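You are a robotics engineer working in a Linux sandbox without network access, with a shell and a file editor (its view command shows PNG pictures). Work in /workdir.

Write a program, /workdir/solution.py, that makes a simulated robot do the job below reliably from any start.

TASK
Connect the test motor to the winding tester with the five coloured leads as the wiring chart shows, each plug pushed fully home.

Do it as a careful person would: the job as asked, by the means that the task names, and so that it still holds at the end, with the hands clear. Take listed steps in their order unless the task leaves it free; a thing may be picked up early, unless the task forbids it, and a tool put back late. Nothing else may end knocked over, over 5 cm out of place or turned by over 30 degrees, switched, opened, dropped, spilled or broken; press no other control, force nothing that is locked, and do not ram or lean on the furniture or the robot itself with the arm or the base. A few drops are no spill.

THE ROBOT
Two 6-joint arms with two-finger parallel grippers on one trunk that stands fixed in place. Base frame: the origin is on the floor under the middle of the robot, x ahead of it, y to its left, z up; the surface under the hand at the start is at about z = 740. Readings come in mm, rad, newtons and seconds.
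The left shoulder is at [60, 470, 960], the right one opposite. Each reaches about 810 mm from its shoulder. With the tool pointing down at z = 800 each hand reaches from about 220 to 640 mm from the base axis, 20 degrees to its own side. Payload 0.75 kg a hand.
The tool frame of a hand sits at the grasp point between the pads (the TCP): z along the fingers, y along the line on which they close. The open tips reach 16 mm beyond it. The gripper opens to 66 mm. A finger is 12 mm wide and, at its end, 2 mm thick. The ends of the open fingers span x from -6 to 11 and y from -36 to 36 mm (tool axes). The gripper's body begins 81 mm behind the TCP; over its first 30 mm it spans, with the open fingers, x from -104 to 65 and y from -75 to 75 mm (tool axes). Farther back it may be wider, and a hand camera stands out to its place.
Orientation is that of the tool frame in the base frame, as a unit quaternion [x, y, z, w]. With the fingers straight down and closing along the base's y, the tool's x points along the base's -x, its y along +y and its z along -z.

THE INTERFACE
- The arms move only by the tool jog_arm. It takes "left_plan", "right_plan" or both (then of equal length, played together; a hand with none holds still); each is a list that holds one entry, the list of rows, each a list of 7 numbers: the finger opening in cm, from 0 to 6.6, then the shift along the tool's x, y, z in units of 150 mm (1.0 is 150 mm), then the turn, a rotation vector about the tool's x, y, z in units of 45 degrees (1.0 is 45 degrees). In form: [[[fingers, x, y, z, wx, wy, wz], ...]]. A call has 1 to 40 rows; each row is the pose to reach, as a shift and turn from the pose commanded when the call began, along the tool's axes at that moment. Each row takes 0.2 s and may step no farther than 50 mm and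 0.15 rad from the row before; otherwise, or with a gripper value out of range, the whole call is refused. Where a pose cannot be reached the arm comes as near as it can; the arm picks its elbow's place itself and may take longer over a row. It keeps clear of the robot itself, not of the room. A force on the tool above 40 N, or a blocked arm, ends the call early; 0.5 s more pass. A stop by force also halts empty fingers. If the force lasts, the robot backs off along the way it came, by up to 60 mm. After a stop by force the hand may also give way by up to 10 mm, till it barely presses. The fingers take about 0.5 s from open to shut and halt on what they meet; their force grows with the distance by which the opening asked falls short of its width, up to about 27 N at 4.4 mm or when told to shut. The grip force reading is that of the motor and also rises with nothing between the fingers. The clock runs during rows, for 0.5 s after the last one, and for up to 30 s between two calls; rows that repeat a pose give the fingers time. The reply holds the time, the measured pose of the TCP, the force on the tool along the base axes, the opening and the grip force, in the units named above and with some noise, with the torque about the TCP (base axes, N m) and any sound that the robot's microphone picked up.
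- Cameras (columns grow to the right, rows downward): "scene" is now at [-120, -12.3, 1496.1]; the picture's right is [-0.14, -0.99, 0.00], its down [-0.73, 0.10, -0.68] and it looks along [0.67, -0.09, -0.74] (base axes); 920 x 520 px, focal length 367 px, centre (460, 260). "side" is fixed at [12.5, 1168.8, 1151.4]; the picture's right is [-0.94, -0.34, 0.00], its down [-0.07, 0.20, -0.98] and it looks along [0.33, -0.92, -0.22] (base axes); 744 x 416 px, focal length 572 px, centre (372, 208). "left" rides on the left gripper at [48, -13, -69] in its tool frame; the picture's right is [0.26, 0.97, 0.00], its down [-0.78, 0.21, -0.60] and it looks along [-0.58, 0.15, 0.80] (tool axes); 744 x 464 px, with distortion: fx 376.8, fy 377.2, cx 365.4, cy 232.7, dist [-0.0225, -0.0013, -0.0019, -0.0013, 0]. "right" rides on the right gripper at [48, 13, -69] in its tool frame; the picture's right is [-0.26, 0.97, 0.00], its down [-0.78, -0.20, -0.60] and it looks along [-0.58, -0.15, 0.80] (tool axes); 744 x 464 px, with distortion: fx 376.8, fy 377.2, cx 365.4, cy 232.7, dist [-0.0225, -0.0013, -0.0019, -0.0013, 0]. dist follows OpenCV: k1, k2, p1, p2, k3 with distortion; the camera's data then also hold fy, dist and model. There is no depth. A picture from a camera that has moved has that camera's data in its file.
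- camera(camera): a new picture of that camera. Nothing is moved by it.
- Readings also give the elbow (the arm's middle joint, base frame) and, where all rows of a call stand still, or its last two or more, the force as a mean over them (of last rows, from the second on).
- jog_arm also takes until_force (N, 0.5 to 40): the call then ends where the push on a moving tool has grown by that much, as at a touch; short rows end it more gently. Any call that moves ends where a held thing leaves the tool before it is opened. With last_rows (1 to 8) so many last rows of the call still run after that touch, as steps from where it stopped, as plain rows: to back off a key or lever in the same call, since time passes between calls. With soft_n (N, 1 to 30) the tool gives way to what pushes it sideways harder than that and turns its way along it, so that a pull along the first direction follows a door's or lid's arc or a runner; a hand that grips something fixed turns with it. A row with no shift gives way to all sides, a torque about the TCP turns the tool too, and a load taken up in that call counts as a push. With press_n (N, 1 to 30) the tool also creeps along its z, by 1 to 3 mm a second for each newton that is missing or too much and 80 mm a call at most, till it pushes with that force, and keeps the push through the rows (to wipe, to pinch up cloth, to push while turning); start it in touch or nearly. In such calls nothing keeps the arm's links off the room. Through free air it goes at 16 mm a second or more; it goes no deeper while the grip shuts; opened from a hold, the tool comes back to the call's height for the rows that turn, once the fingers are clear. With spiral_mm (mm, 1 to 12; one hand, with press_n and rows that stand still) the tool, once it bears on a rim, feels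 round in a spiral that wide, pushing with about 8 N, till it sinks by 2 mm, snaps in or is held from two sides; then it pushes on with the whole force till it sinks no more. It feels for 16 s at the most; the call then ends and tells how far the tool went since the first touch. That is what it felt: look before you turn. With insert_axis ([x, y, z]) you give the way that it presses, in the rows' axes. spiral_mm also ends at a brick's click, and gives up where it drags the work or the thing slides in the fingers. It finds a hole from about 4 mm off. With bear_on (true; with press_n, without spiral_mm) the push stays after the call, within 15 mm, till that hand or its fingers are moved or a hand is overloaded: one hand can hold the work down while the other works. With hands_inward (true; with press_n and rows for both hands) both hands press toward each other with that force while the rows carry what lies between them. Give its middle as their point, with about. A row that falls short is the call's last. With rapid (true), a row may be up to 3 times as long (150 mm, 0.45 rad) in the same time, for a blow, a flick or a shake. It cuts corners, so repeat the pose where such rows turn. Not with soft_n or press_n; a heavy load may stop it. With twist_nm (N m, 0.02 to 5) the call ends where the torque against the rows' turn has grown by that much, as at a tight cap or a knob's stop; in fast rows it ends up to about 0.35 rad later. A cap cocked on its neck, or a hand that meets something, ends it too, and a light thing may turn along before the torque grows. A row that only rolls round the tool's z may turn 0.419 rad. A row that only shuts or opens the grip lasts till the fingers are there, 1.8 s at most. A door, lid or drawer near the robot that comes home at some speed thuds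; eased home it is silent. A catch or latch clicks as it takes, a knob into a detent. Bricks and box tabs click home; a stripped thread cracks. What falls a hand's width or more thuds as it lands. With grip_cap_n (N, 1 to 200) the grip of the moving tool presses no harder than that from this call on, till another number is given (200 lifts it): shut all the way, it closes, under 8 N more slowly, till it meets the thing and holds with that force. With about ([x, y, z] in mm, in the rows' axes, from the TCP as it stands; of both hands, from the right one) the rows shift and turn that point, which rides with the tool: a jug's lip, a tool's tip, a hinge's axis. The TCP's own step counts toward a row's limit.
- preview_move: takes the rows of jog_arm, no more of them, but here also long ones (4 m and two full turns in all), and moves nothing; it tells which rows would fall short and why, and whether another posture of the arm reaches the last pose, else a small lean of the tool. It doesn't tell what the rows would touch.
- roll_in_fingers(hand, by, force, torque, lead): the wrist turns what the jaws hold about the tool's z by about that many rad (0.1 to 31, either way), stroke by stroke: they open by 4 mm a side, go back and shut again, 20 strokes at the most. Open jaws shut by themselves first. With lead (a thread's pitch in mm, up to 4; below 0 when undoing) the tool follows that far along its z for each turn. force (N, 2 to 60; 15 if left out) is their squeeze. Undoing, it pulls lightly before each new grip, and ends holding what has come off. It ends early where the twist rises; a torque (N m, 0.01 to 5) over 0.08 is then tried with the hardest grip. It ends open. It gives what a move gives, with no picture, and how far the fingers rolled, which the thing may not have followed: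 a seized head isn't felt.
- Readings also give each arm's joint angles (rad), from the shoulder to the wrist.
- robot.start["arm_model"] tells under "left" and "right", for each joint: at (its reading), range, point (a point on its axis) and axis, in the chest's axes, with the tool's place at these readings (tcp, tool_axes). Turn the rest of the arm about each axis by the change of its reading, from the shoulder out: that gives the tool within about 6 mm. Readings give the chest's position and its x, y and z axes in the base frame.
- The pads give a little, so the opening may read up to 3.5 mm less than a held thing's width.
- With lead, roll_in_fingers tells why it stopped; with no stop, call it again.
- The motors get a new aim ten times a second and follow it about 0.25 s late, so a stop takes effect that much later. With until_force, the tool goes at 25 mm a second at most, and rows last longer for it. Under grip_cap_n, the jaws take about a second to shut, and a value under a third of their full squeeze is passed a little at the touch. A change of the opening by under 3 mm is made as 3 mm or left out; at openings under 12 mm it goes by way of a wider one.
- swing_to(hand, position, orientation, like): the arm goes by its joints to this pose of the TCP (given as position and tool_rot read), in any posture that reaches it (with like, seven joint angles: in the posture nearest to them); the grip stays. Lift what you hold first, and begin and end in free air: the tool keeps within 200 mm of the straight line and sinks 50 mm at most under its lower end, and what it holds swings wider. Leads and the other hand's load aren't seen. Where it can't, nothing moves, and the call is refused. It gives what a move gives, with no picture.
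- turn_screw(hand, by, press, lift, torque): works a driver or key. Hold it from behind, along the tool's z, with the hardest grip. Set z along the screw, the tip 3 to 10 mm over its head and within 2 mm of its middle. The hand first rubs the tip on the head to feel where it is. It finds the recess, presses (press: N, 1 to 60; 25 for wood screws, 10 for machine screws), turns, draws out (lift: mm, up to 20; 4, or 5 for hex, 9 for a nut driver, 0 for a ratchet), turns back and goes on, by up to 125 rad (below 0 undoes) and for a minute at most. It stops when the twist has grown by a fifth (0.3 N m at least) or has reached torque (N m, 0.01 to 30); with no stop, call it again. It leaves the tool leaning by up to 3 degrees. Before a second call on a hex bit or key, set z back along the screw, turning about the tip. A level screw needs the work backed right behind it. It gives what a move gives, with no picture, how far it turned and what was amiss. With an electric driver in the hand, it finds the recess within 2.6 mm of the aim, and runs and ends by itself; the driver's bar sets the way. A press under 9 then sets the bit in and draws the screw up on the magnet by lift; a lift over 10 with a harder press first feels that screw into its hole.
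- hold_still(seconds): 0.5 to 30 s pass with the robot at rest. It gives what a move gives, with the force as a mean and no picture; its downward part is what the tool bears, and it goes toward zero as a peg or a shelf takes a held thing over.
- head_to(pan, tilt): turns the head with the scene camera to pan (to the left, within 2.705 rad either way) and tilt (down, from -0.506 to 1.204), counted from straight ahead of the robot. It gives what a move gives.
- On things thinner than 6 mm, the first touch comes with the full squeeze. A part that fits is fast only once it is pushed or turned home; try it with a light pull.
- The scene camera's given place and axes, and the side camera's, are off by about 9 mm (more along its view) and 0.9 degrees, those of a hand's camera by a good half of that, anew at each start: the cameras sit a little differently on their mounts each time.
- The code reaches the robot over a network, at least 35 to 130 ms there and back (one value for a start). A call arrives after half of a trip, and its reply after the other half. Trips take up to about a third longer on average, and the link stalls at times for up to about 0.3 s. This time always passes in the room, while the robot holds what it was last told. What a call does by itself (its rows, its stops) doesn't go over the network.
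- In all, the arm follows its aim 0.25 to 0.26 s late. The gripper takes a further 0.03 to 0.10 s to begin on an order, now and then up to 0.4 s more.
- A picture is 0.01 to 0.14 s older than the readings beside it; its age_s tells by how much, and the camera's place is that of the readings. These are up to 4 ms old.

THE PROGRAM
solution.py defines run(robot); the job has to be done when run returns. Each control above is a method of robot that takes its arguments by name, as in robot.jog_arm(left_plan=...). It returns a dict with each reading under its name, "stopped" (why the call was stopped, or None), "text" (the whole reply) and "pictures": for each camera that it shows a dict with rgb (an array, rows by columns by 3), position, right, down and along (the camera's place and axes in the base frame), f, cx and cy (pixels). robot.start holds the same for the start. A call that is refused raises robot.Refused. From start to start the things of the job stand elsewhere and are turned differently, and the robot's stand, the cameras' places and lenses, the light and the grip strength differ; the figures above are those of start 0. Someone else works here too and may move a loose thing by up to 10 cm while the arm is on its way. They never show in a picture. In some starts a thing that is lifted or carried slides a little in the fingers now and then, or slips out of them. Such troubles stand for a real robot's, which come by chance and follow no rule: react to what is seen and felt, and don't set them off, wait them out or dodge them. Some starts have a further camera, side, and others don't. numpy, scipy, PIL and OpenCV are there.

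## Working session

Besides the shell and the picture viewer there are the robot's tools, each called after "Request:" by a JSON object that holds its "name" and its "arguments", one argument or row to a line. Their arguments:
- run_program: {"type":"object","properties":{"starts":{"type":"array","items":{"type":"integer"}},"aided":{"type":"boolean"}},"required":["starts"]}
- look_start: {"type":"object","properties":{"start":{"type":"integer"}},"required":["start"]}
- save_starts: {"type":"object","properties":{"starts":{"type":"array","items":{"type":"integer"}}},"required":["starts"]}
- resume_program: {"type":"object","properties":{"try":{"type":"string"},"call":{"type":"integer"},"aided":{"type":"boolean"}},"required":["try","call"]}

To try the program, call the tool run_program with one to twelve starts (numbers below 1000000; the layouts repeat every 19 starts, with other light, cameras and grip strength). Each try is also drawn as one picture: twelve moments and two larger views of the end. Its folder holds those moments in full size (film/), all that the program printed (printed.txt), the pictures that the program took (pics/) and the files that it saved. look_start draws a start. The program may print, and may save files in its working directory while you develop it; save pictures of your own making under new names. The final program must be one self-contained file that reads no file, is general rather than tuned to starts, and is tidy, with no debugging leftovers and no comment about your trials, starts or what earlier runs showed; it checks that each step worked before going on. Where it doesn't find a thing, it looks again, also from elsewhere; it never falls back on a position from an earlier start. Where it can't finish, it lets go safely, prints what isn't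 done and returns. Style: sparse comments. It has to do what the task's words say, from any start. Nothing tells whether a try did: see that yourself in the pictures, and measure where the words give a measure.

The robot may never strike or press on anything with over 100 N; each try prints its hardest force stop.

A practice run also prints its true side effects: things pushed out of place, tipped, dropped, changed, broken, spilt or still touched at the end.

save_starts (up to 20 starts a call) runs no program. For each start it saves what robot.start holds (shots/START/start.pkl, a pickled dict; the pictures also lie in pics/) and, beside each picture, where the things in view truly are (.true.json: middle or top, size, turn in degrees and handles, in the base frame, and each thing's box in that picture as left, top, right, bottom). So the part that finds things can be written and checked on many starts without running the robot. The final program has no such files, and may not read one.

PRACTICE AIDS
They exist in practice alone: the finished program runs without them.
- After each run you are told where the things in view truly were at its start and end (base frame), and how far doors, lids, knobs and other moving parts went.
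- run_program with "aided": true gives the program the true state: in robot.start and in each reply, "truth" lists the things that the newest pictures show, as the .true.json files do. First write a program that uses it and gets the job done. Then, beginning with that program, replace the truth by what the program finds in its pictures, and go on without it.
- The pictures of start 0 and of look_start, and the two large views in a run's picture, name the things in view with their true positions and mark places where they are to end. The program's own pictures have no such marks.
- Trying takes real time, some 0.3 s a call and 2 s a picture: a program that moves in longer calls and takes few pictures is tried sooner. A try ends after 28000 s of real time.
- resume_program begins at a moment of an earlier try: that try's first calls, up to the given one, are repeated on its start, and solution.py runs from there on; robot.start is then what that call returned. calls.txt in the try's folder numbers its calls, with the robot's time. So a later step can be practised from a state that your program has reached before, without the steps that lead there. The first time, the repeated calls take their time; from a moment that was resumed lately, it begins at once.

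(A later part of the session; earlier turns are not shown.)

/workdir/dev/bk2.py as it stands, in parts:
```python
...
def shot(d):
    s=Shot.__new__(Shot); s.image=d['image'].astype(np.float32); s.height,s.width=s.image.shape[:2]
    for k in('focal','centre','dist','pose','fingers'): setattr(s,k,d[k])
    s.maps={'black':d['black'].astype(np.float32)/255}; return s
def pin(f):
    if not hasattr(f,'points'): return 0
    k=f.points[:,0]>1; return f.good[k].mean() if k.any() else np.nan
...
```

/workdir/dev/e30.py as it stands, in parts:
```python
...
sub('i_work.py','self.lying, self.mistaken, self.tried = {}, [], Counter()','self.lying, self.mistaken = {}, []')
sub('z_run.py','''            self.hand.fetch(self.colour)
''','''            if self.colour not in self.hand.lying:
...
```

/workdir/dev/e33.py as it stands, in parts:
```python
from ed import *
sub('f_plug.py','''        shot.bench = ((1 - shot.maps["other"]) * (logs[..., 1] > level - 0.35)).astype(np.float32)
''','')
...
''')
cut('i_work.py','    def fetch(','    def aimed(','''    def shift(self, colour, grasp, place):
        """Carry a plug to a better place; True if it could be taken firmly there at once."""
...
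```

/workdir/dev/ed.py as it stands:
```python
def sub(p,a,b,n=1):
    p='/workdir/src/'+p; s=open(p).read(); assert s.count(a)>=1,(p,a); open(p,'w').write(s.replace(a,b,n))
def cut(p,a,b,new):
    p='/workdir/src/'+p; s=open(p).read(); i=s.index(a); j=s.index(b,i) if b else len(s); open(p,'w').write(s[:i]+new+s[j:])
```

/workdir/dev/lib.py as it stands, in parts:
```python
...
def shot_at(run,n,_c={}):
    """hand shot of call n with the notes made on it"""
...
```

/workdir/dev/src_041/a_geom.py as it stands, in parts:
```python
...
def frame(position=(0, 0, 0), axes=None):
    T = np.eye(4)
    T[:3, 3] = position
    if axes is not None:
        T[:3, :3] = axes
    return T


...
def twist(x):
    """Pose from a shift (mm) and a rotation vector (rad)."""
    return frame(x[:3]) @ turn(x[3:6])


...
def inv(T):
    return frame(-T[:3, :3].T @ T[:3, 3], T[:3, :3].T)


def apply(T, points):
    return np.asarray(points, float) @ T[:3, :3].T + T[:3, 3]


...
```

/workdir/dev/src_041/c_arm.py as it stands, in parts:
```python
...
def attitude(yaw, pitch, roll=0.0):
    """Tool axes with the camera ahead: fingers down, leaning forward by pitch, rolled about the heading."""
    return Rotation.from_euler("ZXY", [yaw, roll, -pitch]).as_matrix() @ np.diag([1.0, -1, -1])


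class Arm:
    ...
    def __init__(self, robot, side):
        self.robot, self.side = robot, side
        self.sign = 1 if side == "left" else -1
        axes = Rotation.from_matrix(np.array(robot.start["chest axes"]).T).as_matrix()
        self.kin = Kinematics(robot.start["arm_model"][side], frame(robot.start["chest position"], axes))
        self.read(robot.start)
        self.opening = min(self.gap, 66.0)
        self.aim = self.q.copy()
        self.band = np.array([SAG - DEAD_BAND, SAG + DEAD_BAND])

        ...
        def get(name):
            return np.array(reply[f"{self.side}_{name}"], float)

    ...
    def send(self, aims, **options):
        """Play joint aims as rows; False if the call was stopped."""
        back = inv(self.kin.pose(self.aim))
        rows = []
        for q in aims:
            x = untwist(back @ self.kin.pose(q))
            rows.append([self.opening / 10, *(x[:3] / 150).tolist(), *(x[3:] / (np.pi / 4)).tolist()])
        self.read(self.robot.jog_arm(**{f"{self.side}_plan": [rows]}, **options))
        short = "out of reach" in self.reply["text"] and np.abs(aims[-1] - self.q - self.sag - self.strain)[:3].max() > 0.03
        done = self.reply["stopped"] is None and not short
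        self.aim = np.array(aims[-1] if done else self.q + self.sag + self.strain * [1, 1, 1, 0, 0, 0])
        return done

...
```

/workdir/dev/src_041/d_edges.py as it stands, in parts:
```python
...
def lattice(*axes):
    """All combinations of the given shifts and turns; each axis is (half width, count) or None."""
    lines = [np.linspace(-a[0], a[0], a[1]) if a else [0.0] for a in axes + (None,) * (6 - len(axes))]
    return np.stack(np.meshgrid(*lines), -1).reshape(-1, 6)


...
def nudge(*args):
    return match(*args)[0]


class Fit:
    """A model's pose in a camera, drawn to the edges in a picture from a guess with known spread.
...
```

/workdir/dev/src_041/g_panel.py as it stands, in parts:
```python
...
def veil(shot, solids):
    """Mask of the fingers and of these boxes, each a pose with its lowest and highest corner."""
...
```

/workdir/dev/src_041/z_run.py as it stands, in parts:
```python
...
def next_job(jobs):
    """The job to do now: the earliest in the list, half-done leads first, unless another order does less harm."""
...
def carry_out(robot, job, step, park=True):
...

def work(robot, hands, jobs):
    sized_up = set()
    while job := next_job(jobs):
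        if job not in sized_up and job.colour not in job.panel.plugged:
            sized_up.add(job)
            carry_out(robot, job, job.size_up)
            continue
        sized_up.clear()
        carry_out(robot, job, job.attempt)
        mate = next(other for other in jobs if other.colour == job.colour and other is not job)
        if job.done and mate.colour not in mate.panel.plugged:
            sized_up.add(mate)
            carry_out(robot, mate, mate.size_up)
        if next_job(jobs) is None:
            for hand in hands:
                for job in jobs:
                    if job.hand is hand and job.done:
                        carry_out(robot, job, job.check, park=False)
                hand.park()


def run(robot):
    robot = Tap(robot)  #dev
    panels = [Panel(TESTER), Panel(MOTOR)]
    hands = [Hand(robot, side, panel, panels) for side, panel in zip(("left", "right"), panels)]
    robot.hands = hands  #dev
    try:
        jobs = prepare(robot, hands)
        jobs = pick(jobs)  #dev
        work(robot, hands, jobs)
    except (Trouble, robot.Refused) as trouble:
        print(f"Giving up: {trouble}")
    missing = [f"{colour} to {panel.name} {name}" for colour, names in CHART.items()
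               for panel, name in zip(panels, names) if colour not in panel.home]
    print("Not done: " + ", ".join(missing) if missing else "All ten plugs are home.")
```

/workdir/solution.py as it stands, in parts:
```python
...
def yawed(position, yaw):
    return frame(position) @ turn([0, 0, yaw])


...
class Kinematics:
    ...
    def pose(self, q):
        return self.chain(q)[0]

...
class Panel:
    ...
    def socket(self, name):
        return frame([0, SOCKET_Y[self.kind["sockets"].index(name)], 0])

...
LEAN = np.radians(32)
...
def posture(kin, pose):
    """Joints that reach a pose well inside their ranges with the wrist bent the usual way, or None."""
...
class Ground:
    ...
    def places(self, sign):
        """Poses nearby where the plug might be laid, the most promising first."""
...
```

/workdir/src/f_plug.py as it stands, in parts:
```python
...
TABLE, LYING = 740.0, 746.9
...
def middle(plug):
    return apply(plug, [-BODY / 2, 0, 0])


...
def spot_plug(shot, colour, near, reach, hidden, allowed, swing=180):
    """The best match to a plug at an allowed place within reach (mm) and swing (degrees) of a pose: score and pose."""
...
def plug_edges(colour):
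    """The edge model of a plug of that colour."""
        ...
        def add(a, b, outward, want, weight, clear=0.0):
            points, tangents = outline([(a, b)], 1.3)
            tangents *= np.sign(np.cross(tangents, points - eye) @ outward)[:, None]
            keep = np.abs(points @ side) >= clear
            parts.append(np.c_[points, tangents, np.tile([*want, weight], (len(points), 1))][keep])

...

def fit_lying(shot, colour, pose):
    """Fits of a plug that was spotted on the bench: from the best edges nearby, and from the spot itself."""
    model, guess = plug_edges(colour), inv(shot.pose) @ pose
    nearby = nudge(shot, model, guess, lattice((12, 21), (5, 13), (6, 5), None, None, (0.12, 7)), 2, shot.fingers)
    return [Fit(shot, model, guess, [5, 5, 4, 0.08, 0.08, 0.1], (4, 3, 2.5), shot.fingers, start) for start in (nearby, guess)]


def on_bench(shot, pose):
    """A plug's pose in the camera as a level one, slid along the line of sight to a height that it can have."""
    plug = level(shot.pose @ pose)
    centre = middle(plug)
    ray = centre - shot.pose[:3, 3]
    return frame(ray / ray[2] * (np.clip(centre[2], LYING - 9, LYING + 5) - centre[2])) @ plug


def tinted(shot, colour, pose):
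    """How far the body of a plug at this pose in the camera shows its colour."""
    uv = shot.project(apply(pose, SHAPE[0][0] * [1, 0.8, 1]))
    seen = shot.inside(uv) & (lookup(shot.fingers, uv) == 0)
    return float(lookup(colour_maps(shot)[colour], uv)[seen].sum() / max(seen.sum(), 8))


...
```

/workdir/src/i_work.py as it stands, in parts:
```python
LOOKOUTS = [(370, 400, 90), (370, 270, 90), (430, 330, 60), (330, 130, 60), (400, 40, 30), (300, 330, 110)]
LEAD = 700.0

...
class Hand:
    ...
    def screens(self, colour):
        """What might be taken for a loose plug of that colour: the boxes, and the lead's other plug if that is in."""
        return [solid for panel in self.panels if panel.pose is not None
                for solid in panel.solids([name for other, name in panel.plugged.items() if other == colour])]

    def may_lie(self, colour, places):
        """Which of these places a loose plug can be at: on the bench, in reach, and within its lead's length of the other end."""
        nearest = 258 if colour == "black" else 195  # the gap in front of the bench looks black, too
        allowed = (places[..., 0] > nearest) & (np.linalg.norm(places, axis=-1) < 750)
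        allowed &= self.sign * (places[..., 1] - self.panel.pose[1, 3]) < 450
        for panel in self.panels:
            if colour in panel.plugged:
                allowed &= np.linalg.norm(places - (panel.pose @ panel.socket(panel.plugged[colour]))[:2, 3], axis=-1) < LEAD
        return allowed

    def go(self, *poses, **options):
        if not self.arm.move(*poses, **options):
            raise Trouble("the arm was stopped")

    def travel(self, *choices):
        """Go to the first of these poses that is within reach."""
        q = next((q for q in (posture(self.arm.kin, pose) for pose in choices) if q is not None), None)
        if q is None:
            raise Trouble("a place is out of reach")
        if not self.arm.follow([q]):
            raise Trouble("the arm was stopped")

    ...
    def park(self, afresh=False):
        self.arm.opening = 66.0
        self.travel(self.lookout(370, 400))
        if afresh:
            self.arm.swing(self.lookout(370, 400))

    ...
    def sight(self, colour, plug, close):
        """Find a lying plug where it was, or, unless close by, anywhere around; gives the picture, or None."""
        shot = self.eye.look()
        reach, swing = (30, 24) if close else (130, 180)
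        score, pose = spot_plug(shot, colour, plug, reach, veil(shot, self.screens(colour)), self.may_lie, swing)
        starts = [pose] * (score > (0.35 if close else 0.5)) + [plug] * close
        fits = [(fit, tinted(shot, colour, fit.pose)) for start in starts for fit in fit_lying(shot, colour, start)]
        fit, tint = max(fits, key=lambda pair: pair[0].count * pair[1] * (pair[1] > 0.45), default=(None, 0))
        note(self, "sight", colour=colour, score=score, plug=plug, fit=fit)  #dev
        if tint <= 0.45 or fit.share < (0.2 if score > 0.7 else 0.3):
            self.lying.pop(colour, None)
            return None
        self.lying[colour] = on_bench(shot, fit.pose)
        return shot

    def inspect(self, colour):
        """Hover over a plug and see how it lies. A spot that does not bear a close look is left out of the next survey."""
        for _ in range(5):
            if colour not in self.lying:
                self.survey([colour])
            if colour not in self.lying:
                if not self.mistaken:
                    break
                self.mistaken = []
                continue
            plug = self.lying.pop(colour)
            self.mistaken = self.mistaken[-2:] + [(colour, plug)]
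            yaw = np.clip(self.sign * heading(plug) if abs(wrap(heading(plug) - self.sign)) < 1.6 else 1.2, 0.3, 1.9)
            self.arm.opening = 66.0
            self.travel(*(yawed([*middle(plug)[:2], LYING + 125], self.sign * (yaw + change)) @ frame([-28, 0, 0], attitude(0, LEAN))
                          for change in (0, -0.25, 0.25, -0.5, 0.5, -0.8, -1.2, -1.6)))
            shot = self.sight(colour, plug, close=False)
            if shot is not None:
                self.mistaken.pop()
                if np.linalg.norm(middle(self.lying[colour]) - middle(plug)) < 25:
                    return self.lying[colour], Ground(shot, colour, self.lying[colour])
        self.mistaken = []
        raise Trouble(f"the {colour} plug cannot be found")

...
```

```bash
cd /workdir/dev; cat > bk6.py <<'E'
from bk2 import *
rng=np.random.default_rng(0)
extra=[]
for run,n in (('042_start150',98),('042_start150',606),('042_start150',608)):
    sh,N=shot_at(run,n); extra.append((sh,N['sight']['plug']))
def cases():
    for d in [d for d in D if d['old']<0.5]:
        sh=shot(d)
        for k in range(2): yield sh,d['p']
    for e in extra:
        for k in range(8): yield e
res={}; model=plug_edges('black')
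for sh,p in cases():
    sc,p=spot_plug(sh,'black',p@twist([*rng.uniform(-3,3,2),0,0,0,rng.uniform(-.05,.05)]),40,sh.fingers,lambda c,g:1,30)
    if p is None: continue
    guess=inv(sh.pose)@p
    S=[nudge(sh,model,guess,lattice((12,21),(5,13),(6,5),None,None,(0.12,7)),2,sh.fingers),guess]
    S+=[nudge(sh,model,guess,lattice((12,21),(5,13),(6,5),None,None,(0.12,7)),1,sh.fingers)]
    mid=frame([-18,0,0])
    S+=[guess@mid@twist([0,y,0,0,0,a])@inv(mid) for y,a in((1.5,0),(-1.5,0),(0,.1),(0,-.1))]
    S+=[guess@frame([x,0,0]) for x in(-4,4)]
    F=[Fit(sh,model,guess,[5,5,4,0.08,0.08,0.1],(4,3,2.5),sh.fingers,s) for s in S]
    F+=[Fit(sh,model,guess,[5,5,4,0.08,0.08,0.1],(8,6,4,3,2.5),sh.fingers,guess)]
    for f in F: f.t=tinted(sh,'black',f.pose); f.side=abs(apply(inv(p),middle(on_bench(sh,f.pose)))[1]); f.pin=pin(f)
    for name,idx in (('01',[0,1]),('012',[0,1,2]),('0134',[0,1,3,4]),('0156',[0,1,5,6]),('0178',[0,1,7,8]),('09',[0,9]),('019',[0,1,9]),('029',[0,2,9]),('all',range(10))):
        f=max((F[k] for k in idx),key=lambda f:f.count*f.t); res.setdefault(name,[]).append((f.share,f.pin,f.t,f.side))
for k,R in res.items():
    R=np.array(R); print(k,len(R),'share',np.percentile(R[:,0],[0,1,5,10,25,50]).round(2).tolist(),'<.3: %d'%(R[:,0]<.3).sum(),'pin<.4: %d'%(R[:,1]<0.4).sum(),'tint<.8: %d'%(R[:,2]<.8).sum(),'side>2.5: %d'%(R[:,3]>2.5).sum(),'last',R[-24:-16,0].round(2).tolist())
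E
time python bk6.py
```

```text
01 124 share [0.26, 0.27, 0.31, 0.38, 0.44, 0.5] <.3: 5 pin<.4: 19 tint<.8: 6 side>2.5: 1 last [0.5, 0.51, 0.5, 0.51, 0.5, 0.41, 0.51, 0.5]
012 124 share [0.26, 0.27, 0.31, 0.39, 0.44, 0.5] <.3: 5 pin<.4: 19 tint<.8: 6 side>2.5: 1 last [0.5, 0.51, 0.5, 0.51, 0.5, 0.41, 0.51, 0.5]
0134 124 share [0.3, 0.3, 0.38, 0.41, 0.45, 0.5] <.3: 2 pin<.4: 18 tint<.8: 6 side>2.5: 0 last [0.52, 0.51, 0.5, 0.52, 0.5, 0.41, 0.51, 0.5]
0156 124 share [0.29, 0.29, 0.33, 0.4, 0.44, 0.5] <.3: 4 pin<.4: 16 tint<.8: 6 side>2.5: 0 last [0.51, 0.51, 0.51, 0.51, 0.51, 0.41, 0.51, 0.52]
0178 124 share [0.26, 0.29, 0.32, 0.39, 0.44, 0.5] <.3: 5 pin<.4: 17 tint<.8: 7 side>2.5: 1 last [0.53, 0.51, 0.5, 0.51, 0.5, 0.51, 0.52, 0.5]
09 124 share [0.26, 0.26, 0.31, 0.38, 0.45, 0.5] <.3: 5 pin<.4: 16 tint<.8: 6 side>2.5: 1 last [0.51, 0.5, 0.5, 0.5, 0.5, 0.5, 0.5, 0.51]
019 124 share [0.26, 0.27, 0.32, 0.4, 0.45, 0.51] <.3: 5 pin<.4: 15 tint<.8: 6 side>2.5: 1 last [0.51, 0.51, 0.5, 0.51, 0.5, 0.5, 0.51, 0.51]
029 124 share [0.26, 0.26, 0.32, 0.39, 0.45, 0.5] <.3: 5 pin<.4: 16 tint<.8: 6 side>2.5: 1 last [0.51, 0.5, 0.5, 0.5, 0.5, 0.5, 0.5, 0.51]
all 124 share [0.3, 0.3, 0.39, 0.42, 0.45, 0.51] <.3: 2 pin<.4: 15 tint<.8: 7 side>2.5: 0 last [0.53, 0.51, 0.51, 0.52, 0.51, 0.51, 0.52, 0.52]
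real	0m37.609s
user	0m36.635s
sys	0m0.971s
```

```bash
cd /workdir/dev; cat > bk7.py <<'E'
from bk2 import *
rng=np.random.default_rng(1)
sh0,N=shot_at('042_start150',98); p0=spot_plug(sh0,'black',N['sight']['plug'],130,sh0.fingers,lambda c,g:1)[1]
def cases():
    for d in [d for d in D if d['old']<0.56]:
        sh=shot(d)
        for k in range(2): yield sh,spot_plug(sh,'black',d['p']@twist([*rng.uniform(-3,3,2),0,0,0,rng.uniform(-.05,.05)]),40,sh.fingers,lambda c,g:1,30)[1]
    yield sh0,p0
res={}; model=plug_edges('black')
for sh,p in cases():
    if p is None: continue
    guess=inv(sh.pose)@p
    S=[nudge(sh,model,guess,lattice((12,21),(5,13),(6,5),None,None,(0.12,7)),2,sh.fingers),guess]
    S+=[guess@frame([0,y,0]) for y in(1.5,-1.5)]
    F=[Fit(sh,model,guess,[5,5,4,0.08,0.08,0.1],r,sh.fingers,s) for r in((4,3,2.5),(7,4,3,2.5)) for s in S]
    for f in F: f.t=tinted(sh,'black',f.pose); f.side=abs(apply(inv(p),middle(on_bench(sh,f.pose)))[1]); f.pin=pin(f)
    for name,idx in (('01',[0,1]),('023',[0,2,3]),('0123',[0,1,2,3]),('05',[0,5]),('067',[0,6,7]),('467',[4,6,7]),('4567',[4,5,6,7]),('0235',[0,2,3,5]),('all',range(8))):
        f=max((F[k] for k in idx),key=lambda f:f.count*f.t); res.setdefault(name,[]).append((f.share,f.pin,f.t,f.side))
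for k,R in res.items():
    R=np.array(R); print(k,len(R),'share',np.percentile(R[:,0],[0,1,5,10,25,50]).round(2).tolist(),'<.35: %d'%(R[:,0]<.35).sum(),'pin<.4: %d'%(R[:,1]<0.4).sum(),'tint<.8: %d'%(R[:,2]<.8).sum(),'side>2.5: %d'%(R[:,3]>2.5).sum(),'last',R[-1,0].round(2))
E
time python bk7.py
```

```text
01 151 share [0.2, 0.28, 0.33, 0.39, 0.46, 0.52] <.35: 9 pin<.4: 32 tint<.8: 10 side>2.5: 2 last 0.2
023 151 share [0.29, 0.3, 0.38, 0.42, 0.49, 0.54] <.35: 4 pin<.4: 24 tint<.8: 8 side>2.5: 4 last 0.5
0123 151 share [0.29, 0.3, 0.39, 0.42, 0.49, 0.54] <.35: 4 pin<.4: 23 tint<.8: 9 side>2.5: 4 last 0.5
05 151 share [0.29, 0.3, 0.37, 0.4, 0.48, 0.53] <.35: 6 pin<.4: 25 tint<.8: 10 side>2.5: 1 last 0.5
067 151 share [0.29, 0.3, 0.38, 0.43, 0.49, 0.54] <.35: 5 pin<.4: 21 tint<.8: 9 side>2.5: 4 last 0.5
467 151 share [0.29, 0.3, 0.39, 0.42, 0.49, 0.54] <.35: 4 pin<.4: 21 tint<.8: 8 side>2.5: 4 last 0.5
4567 151 share [0.29, 0.32, 0.39, 0.43, 0.49, 0.54] <.35: 4 pin<.4: 20 tint<.8: 8 side>2.5: 4 last 0.5
0235 151 share [0.29, 0.31, 0.4, 0.43, 0.49, 0.54] <.35: 4 pin<.4: 22 tint<.8: 9 side>2.5: 4 last 0.5
all 151 share [0.29, 0.31, 0.41, 0.43, 0.5, 0.54] <.35: 4 pin<.4: 19 tint<.8: 9 side>2.5: 4 last 0.5
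real	0m30.014s
user	0m29.468s
sys	0m0.532s
```

```bash
cd /workdir/dev; python - <<'E'
from ed import *
cut('f_plug.py','def fit_lying','def on_bench','''def fit_lying(shot, colour, pose):
    """Fits of a plug that was spotted on the bench: from the best edges nearby, and from either side of the spot."""
    model, guess = plug_edges(colour), inv(shot.pose) @ pose
    nearby = nudge(shot, model, guess, lattice((12, 21), (5, 13), (6, 5), None, None, (0.12, 7)), 2, shot.fingers)
    return [Fit(shot, model, guess, [5, 5, 4, 0.08, 0.08, 0.1], (4, 3, 2.5), shot.fingers, start)
            for start in (nearby, guess @ frame([0, 1.5, 0]), guess @ frame([0, -1.5, 0]))]


''')
cut('i_work.py','    def may_lie','    def go(','''    def may_lie(self, colour, places):
        """Which of these places a loose plug can be at: on the bench, in reach, and neither at nor too far from its lead's other end."""
        nearest = 258 if colour == "black" else 195  # the gap in front of the bench looks black, too
        allowed = (places[..., 0] > nearest) & (np.linalg.norm(places, axis=-1) < 750)
        allowed &= self.sign * (places[..., 1] - self.panel.pose[1, 3]) < 450
        for panel in self.panels:
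            if colour in panel.plugged:
                apart = np.linalg.norm(places - middle(panel.pose @ panel.socket(panel.plugged[colour]))[:2], axis=-1)
                allowed &= (apart > 70) & (apart < LEAD)
        return allowed

''')
sub('i_work.py','LEAD = 700.0','LEAD = 690.0')
cut('i_work.py','''            self.arm.opening = 66.0
            self.travel(*(yawed(''','''            shot = self.sight(colour, plug, close=False)''','''            hovers = [yawed([*middle(plug)[:2], LYING + 125], self.sign * (yaw + change)) @ frame([-28, 0, 0], attitude(0, LEAN))
                      for change in (0, -0.25, 0.25, -0.5, 0.5, -0.8, -1.2, -1.6)]
            if all(posture(self.arm.kin, pose) is None for pose in hovers):
                continue
            self.arm.opening = 66.0
            self.travel(*hovers)
''')
sub('c_arm.py','''        self.aim = self.q.copy()
''','''        self.aim, self.sounds = self.q.copy(), ""
''')
sub('c_arm.py','''        short = "out of reach"''','''        self.sounds += self.reply.get("heard") or ""
        short = "out of reach"''')
cut('z_run.py','''def work(robot''','''def run(robot)''','''def check_all(robot, hands, jobs):
    for hand in hands:
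        hand.arm.sounds = ""
        for job in jobs:
            if job.hand is hand and job.done:
                carry_out(robot, job, job.check, park=False)
        hand.park()


def work(robot, hands, jobs):
    """Do the jobs. All plugs are checked again at the end, and whenever one is heard to pop out."""
    sized_up = set()
    while job := next_job(jobs):
        if job not in sized_up and job.colour not in job.panel.plugged:
            sized_up.add(job)
            carry_out(robot, job, job.size_up)
            continue
        sized_up.clear()
        carry_out(robot, job, job.attempt)
        mate = next(other for other in jobs if other.colour == job.colour and other is not job)
        if job.done and mate.colour not in mate.panel.plugged:
            sized_up.add(mate)
            carry_out(robot, mate, mate.size_up)
        if next_job(jobs) is None or "pop" in job.hand.arm.sounds:
            check_all(robot, hands, jobs)


''')
E
cd ..; python build.py dev; awk 'length>140' solution.py | head; grep -h '!!' runs/042*/notes.txt | awk '{$1="";print}' | sort | uniq -c; cat dev/res.py; sed -n '228,256p' runs/042_start149/calls.txt | cut -c1-100 | head -5
```

```text
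            s.log.append((name,s.n,k,{a:b for a,b in o.items() if a not in('pictures','text')},{c:{a:b for a,b in p.items() if a!='rgb'} for c,p in o.get('pictures',{}).items()}))
    return dict(side=A.side,q=A.q,aim=A.aim,pose=A.pose,gap=A.gap,opening=A.opening,sag=A.sag.copy(),band=A.band.copy(),mount=h.eye.mount,held=h.held,lying=dict(h.lying),ppose=h.panel.pose,home=dict(h.panel.plugged))
      1  !! None stopped in row 4 (left hand): the held thing left the tool; the commanded pose is now the measured one
      1  !! pop None
    121  !! snap None
      1  !! thud stopped in row 1 (right hand): the held thing left the tool; the commanded pose is now the measured one
      1  !! thud stopped in row 4 (left hand): the held thing left the tool; the commanded pose is now the measured one
"""build a resume probe: python dev/res.py RUN CALL probe.py   (probe defines probe(robot,hands,N))"""
import sys,base64,glob
sys.path.insert(0,'/workdir/dev')
from lib import *
run,call,probe=sys.argv[1],int(sys.argv[2]),sys.argv[3]
st,L=pickle.load(open(f'/workdir/runs/{run}/log.pkl','rb'))
notes={}
for e in L:
    if e[0]=='note' and e[1]<=call and 'all' in e[3]: notes[e[2]]=e[3]; notes['last']=e[3]; at=e[1]
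print('state of call',at)
blob=base64.b64encode(pickle.dumps((st['arm_model'],notes))).decode()
s='\n\n'.join(open(f).read() for f in sorted(glob.glob('/workdir/src/[a-z]_*.py')))+open('/workdir/dev/log.py').read()
s+=f'''import base64
MODEL,NOTES=pickle.loads(base64.b64decode("{blob}"))
def run(robot):
    robot=Tap(robot); robot.start=dict(robot.start); robot.start.update(robot.hold_still(seconds=0.5),arm_model=MODEL)
    panels=[Panel(TESTER),Panel(MOTOR)]
    hands=robot.hands=[Hand(robot,side,panel,panels) for side,panel in zip(("left","right"),panels)]
    for h,S in zip(hands,NOTES['last']['all']):
        A=h.arm; A.aim,A.band,A.opening=S['aim'],S['band'],S['opening']; h.eye.mount,h.eye.share=S['mount'],1; h.panel.known=True
        h.held,h.lying,h.panel.pose,h.panel.plugged=S['held'],S['lying'],S['ppose'],S['home']; h.panel.home=set(S['home'])
    try: probe(robot,hands,NOTES)
    finally: robot.save()
'''+open(probe).read()
open('/workdir/solution.py','w').write(s)
228 267.9 s jog_arm
229 268.1 s camera
230 270.7 s jog_arm
231 270.8 s camera
232 273.5 s jog_arm
```

```bash
cd /workdir/dev; python - <<'E'
from ed import *
cut('i_work.py','''        reach, swing = (30, 24)''','''        starts = [pose]''','''        reach, hidden, swing = (30, shot.fingers, 24) if close else (130, veil(shot, self.screens(colour)), 180)
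        score, pose = spot_plug(shot, colour, plug, reach, hidden, self.may_lie, swing)
''')
E
python q1.py 3; cd ..; python build.py dev
```

```text
[[0.   0.   0.   0.   0.24]
 [0.03 0.01 0.18 0.02 0.29]
 [0.23 0.5  1.01 0.27 0.3 ]]
```

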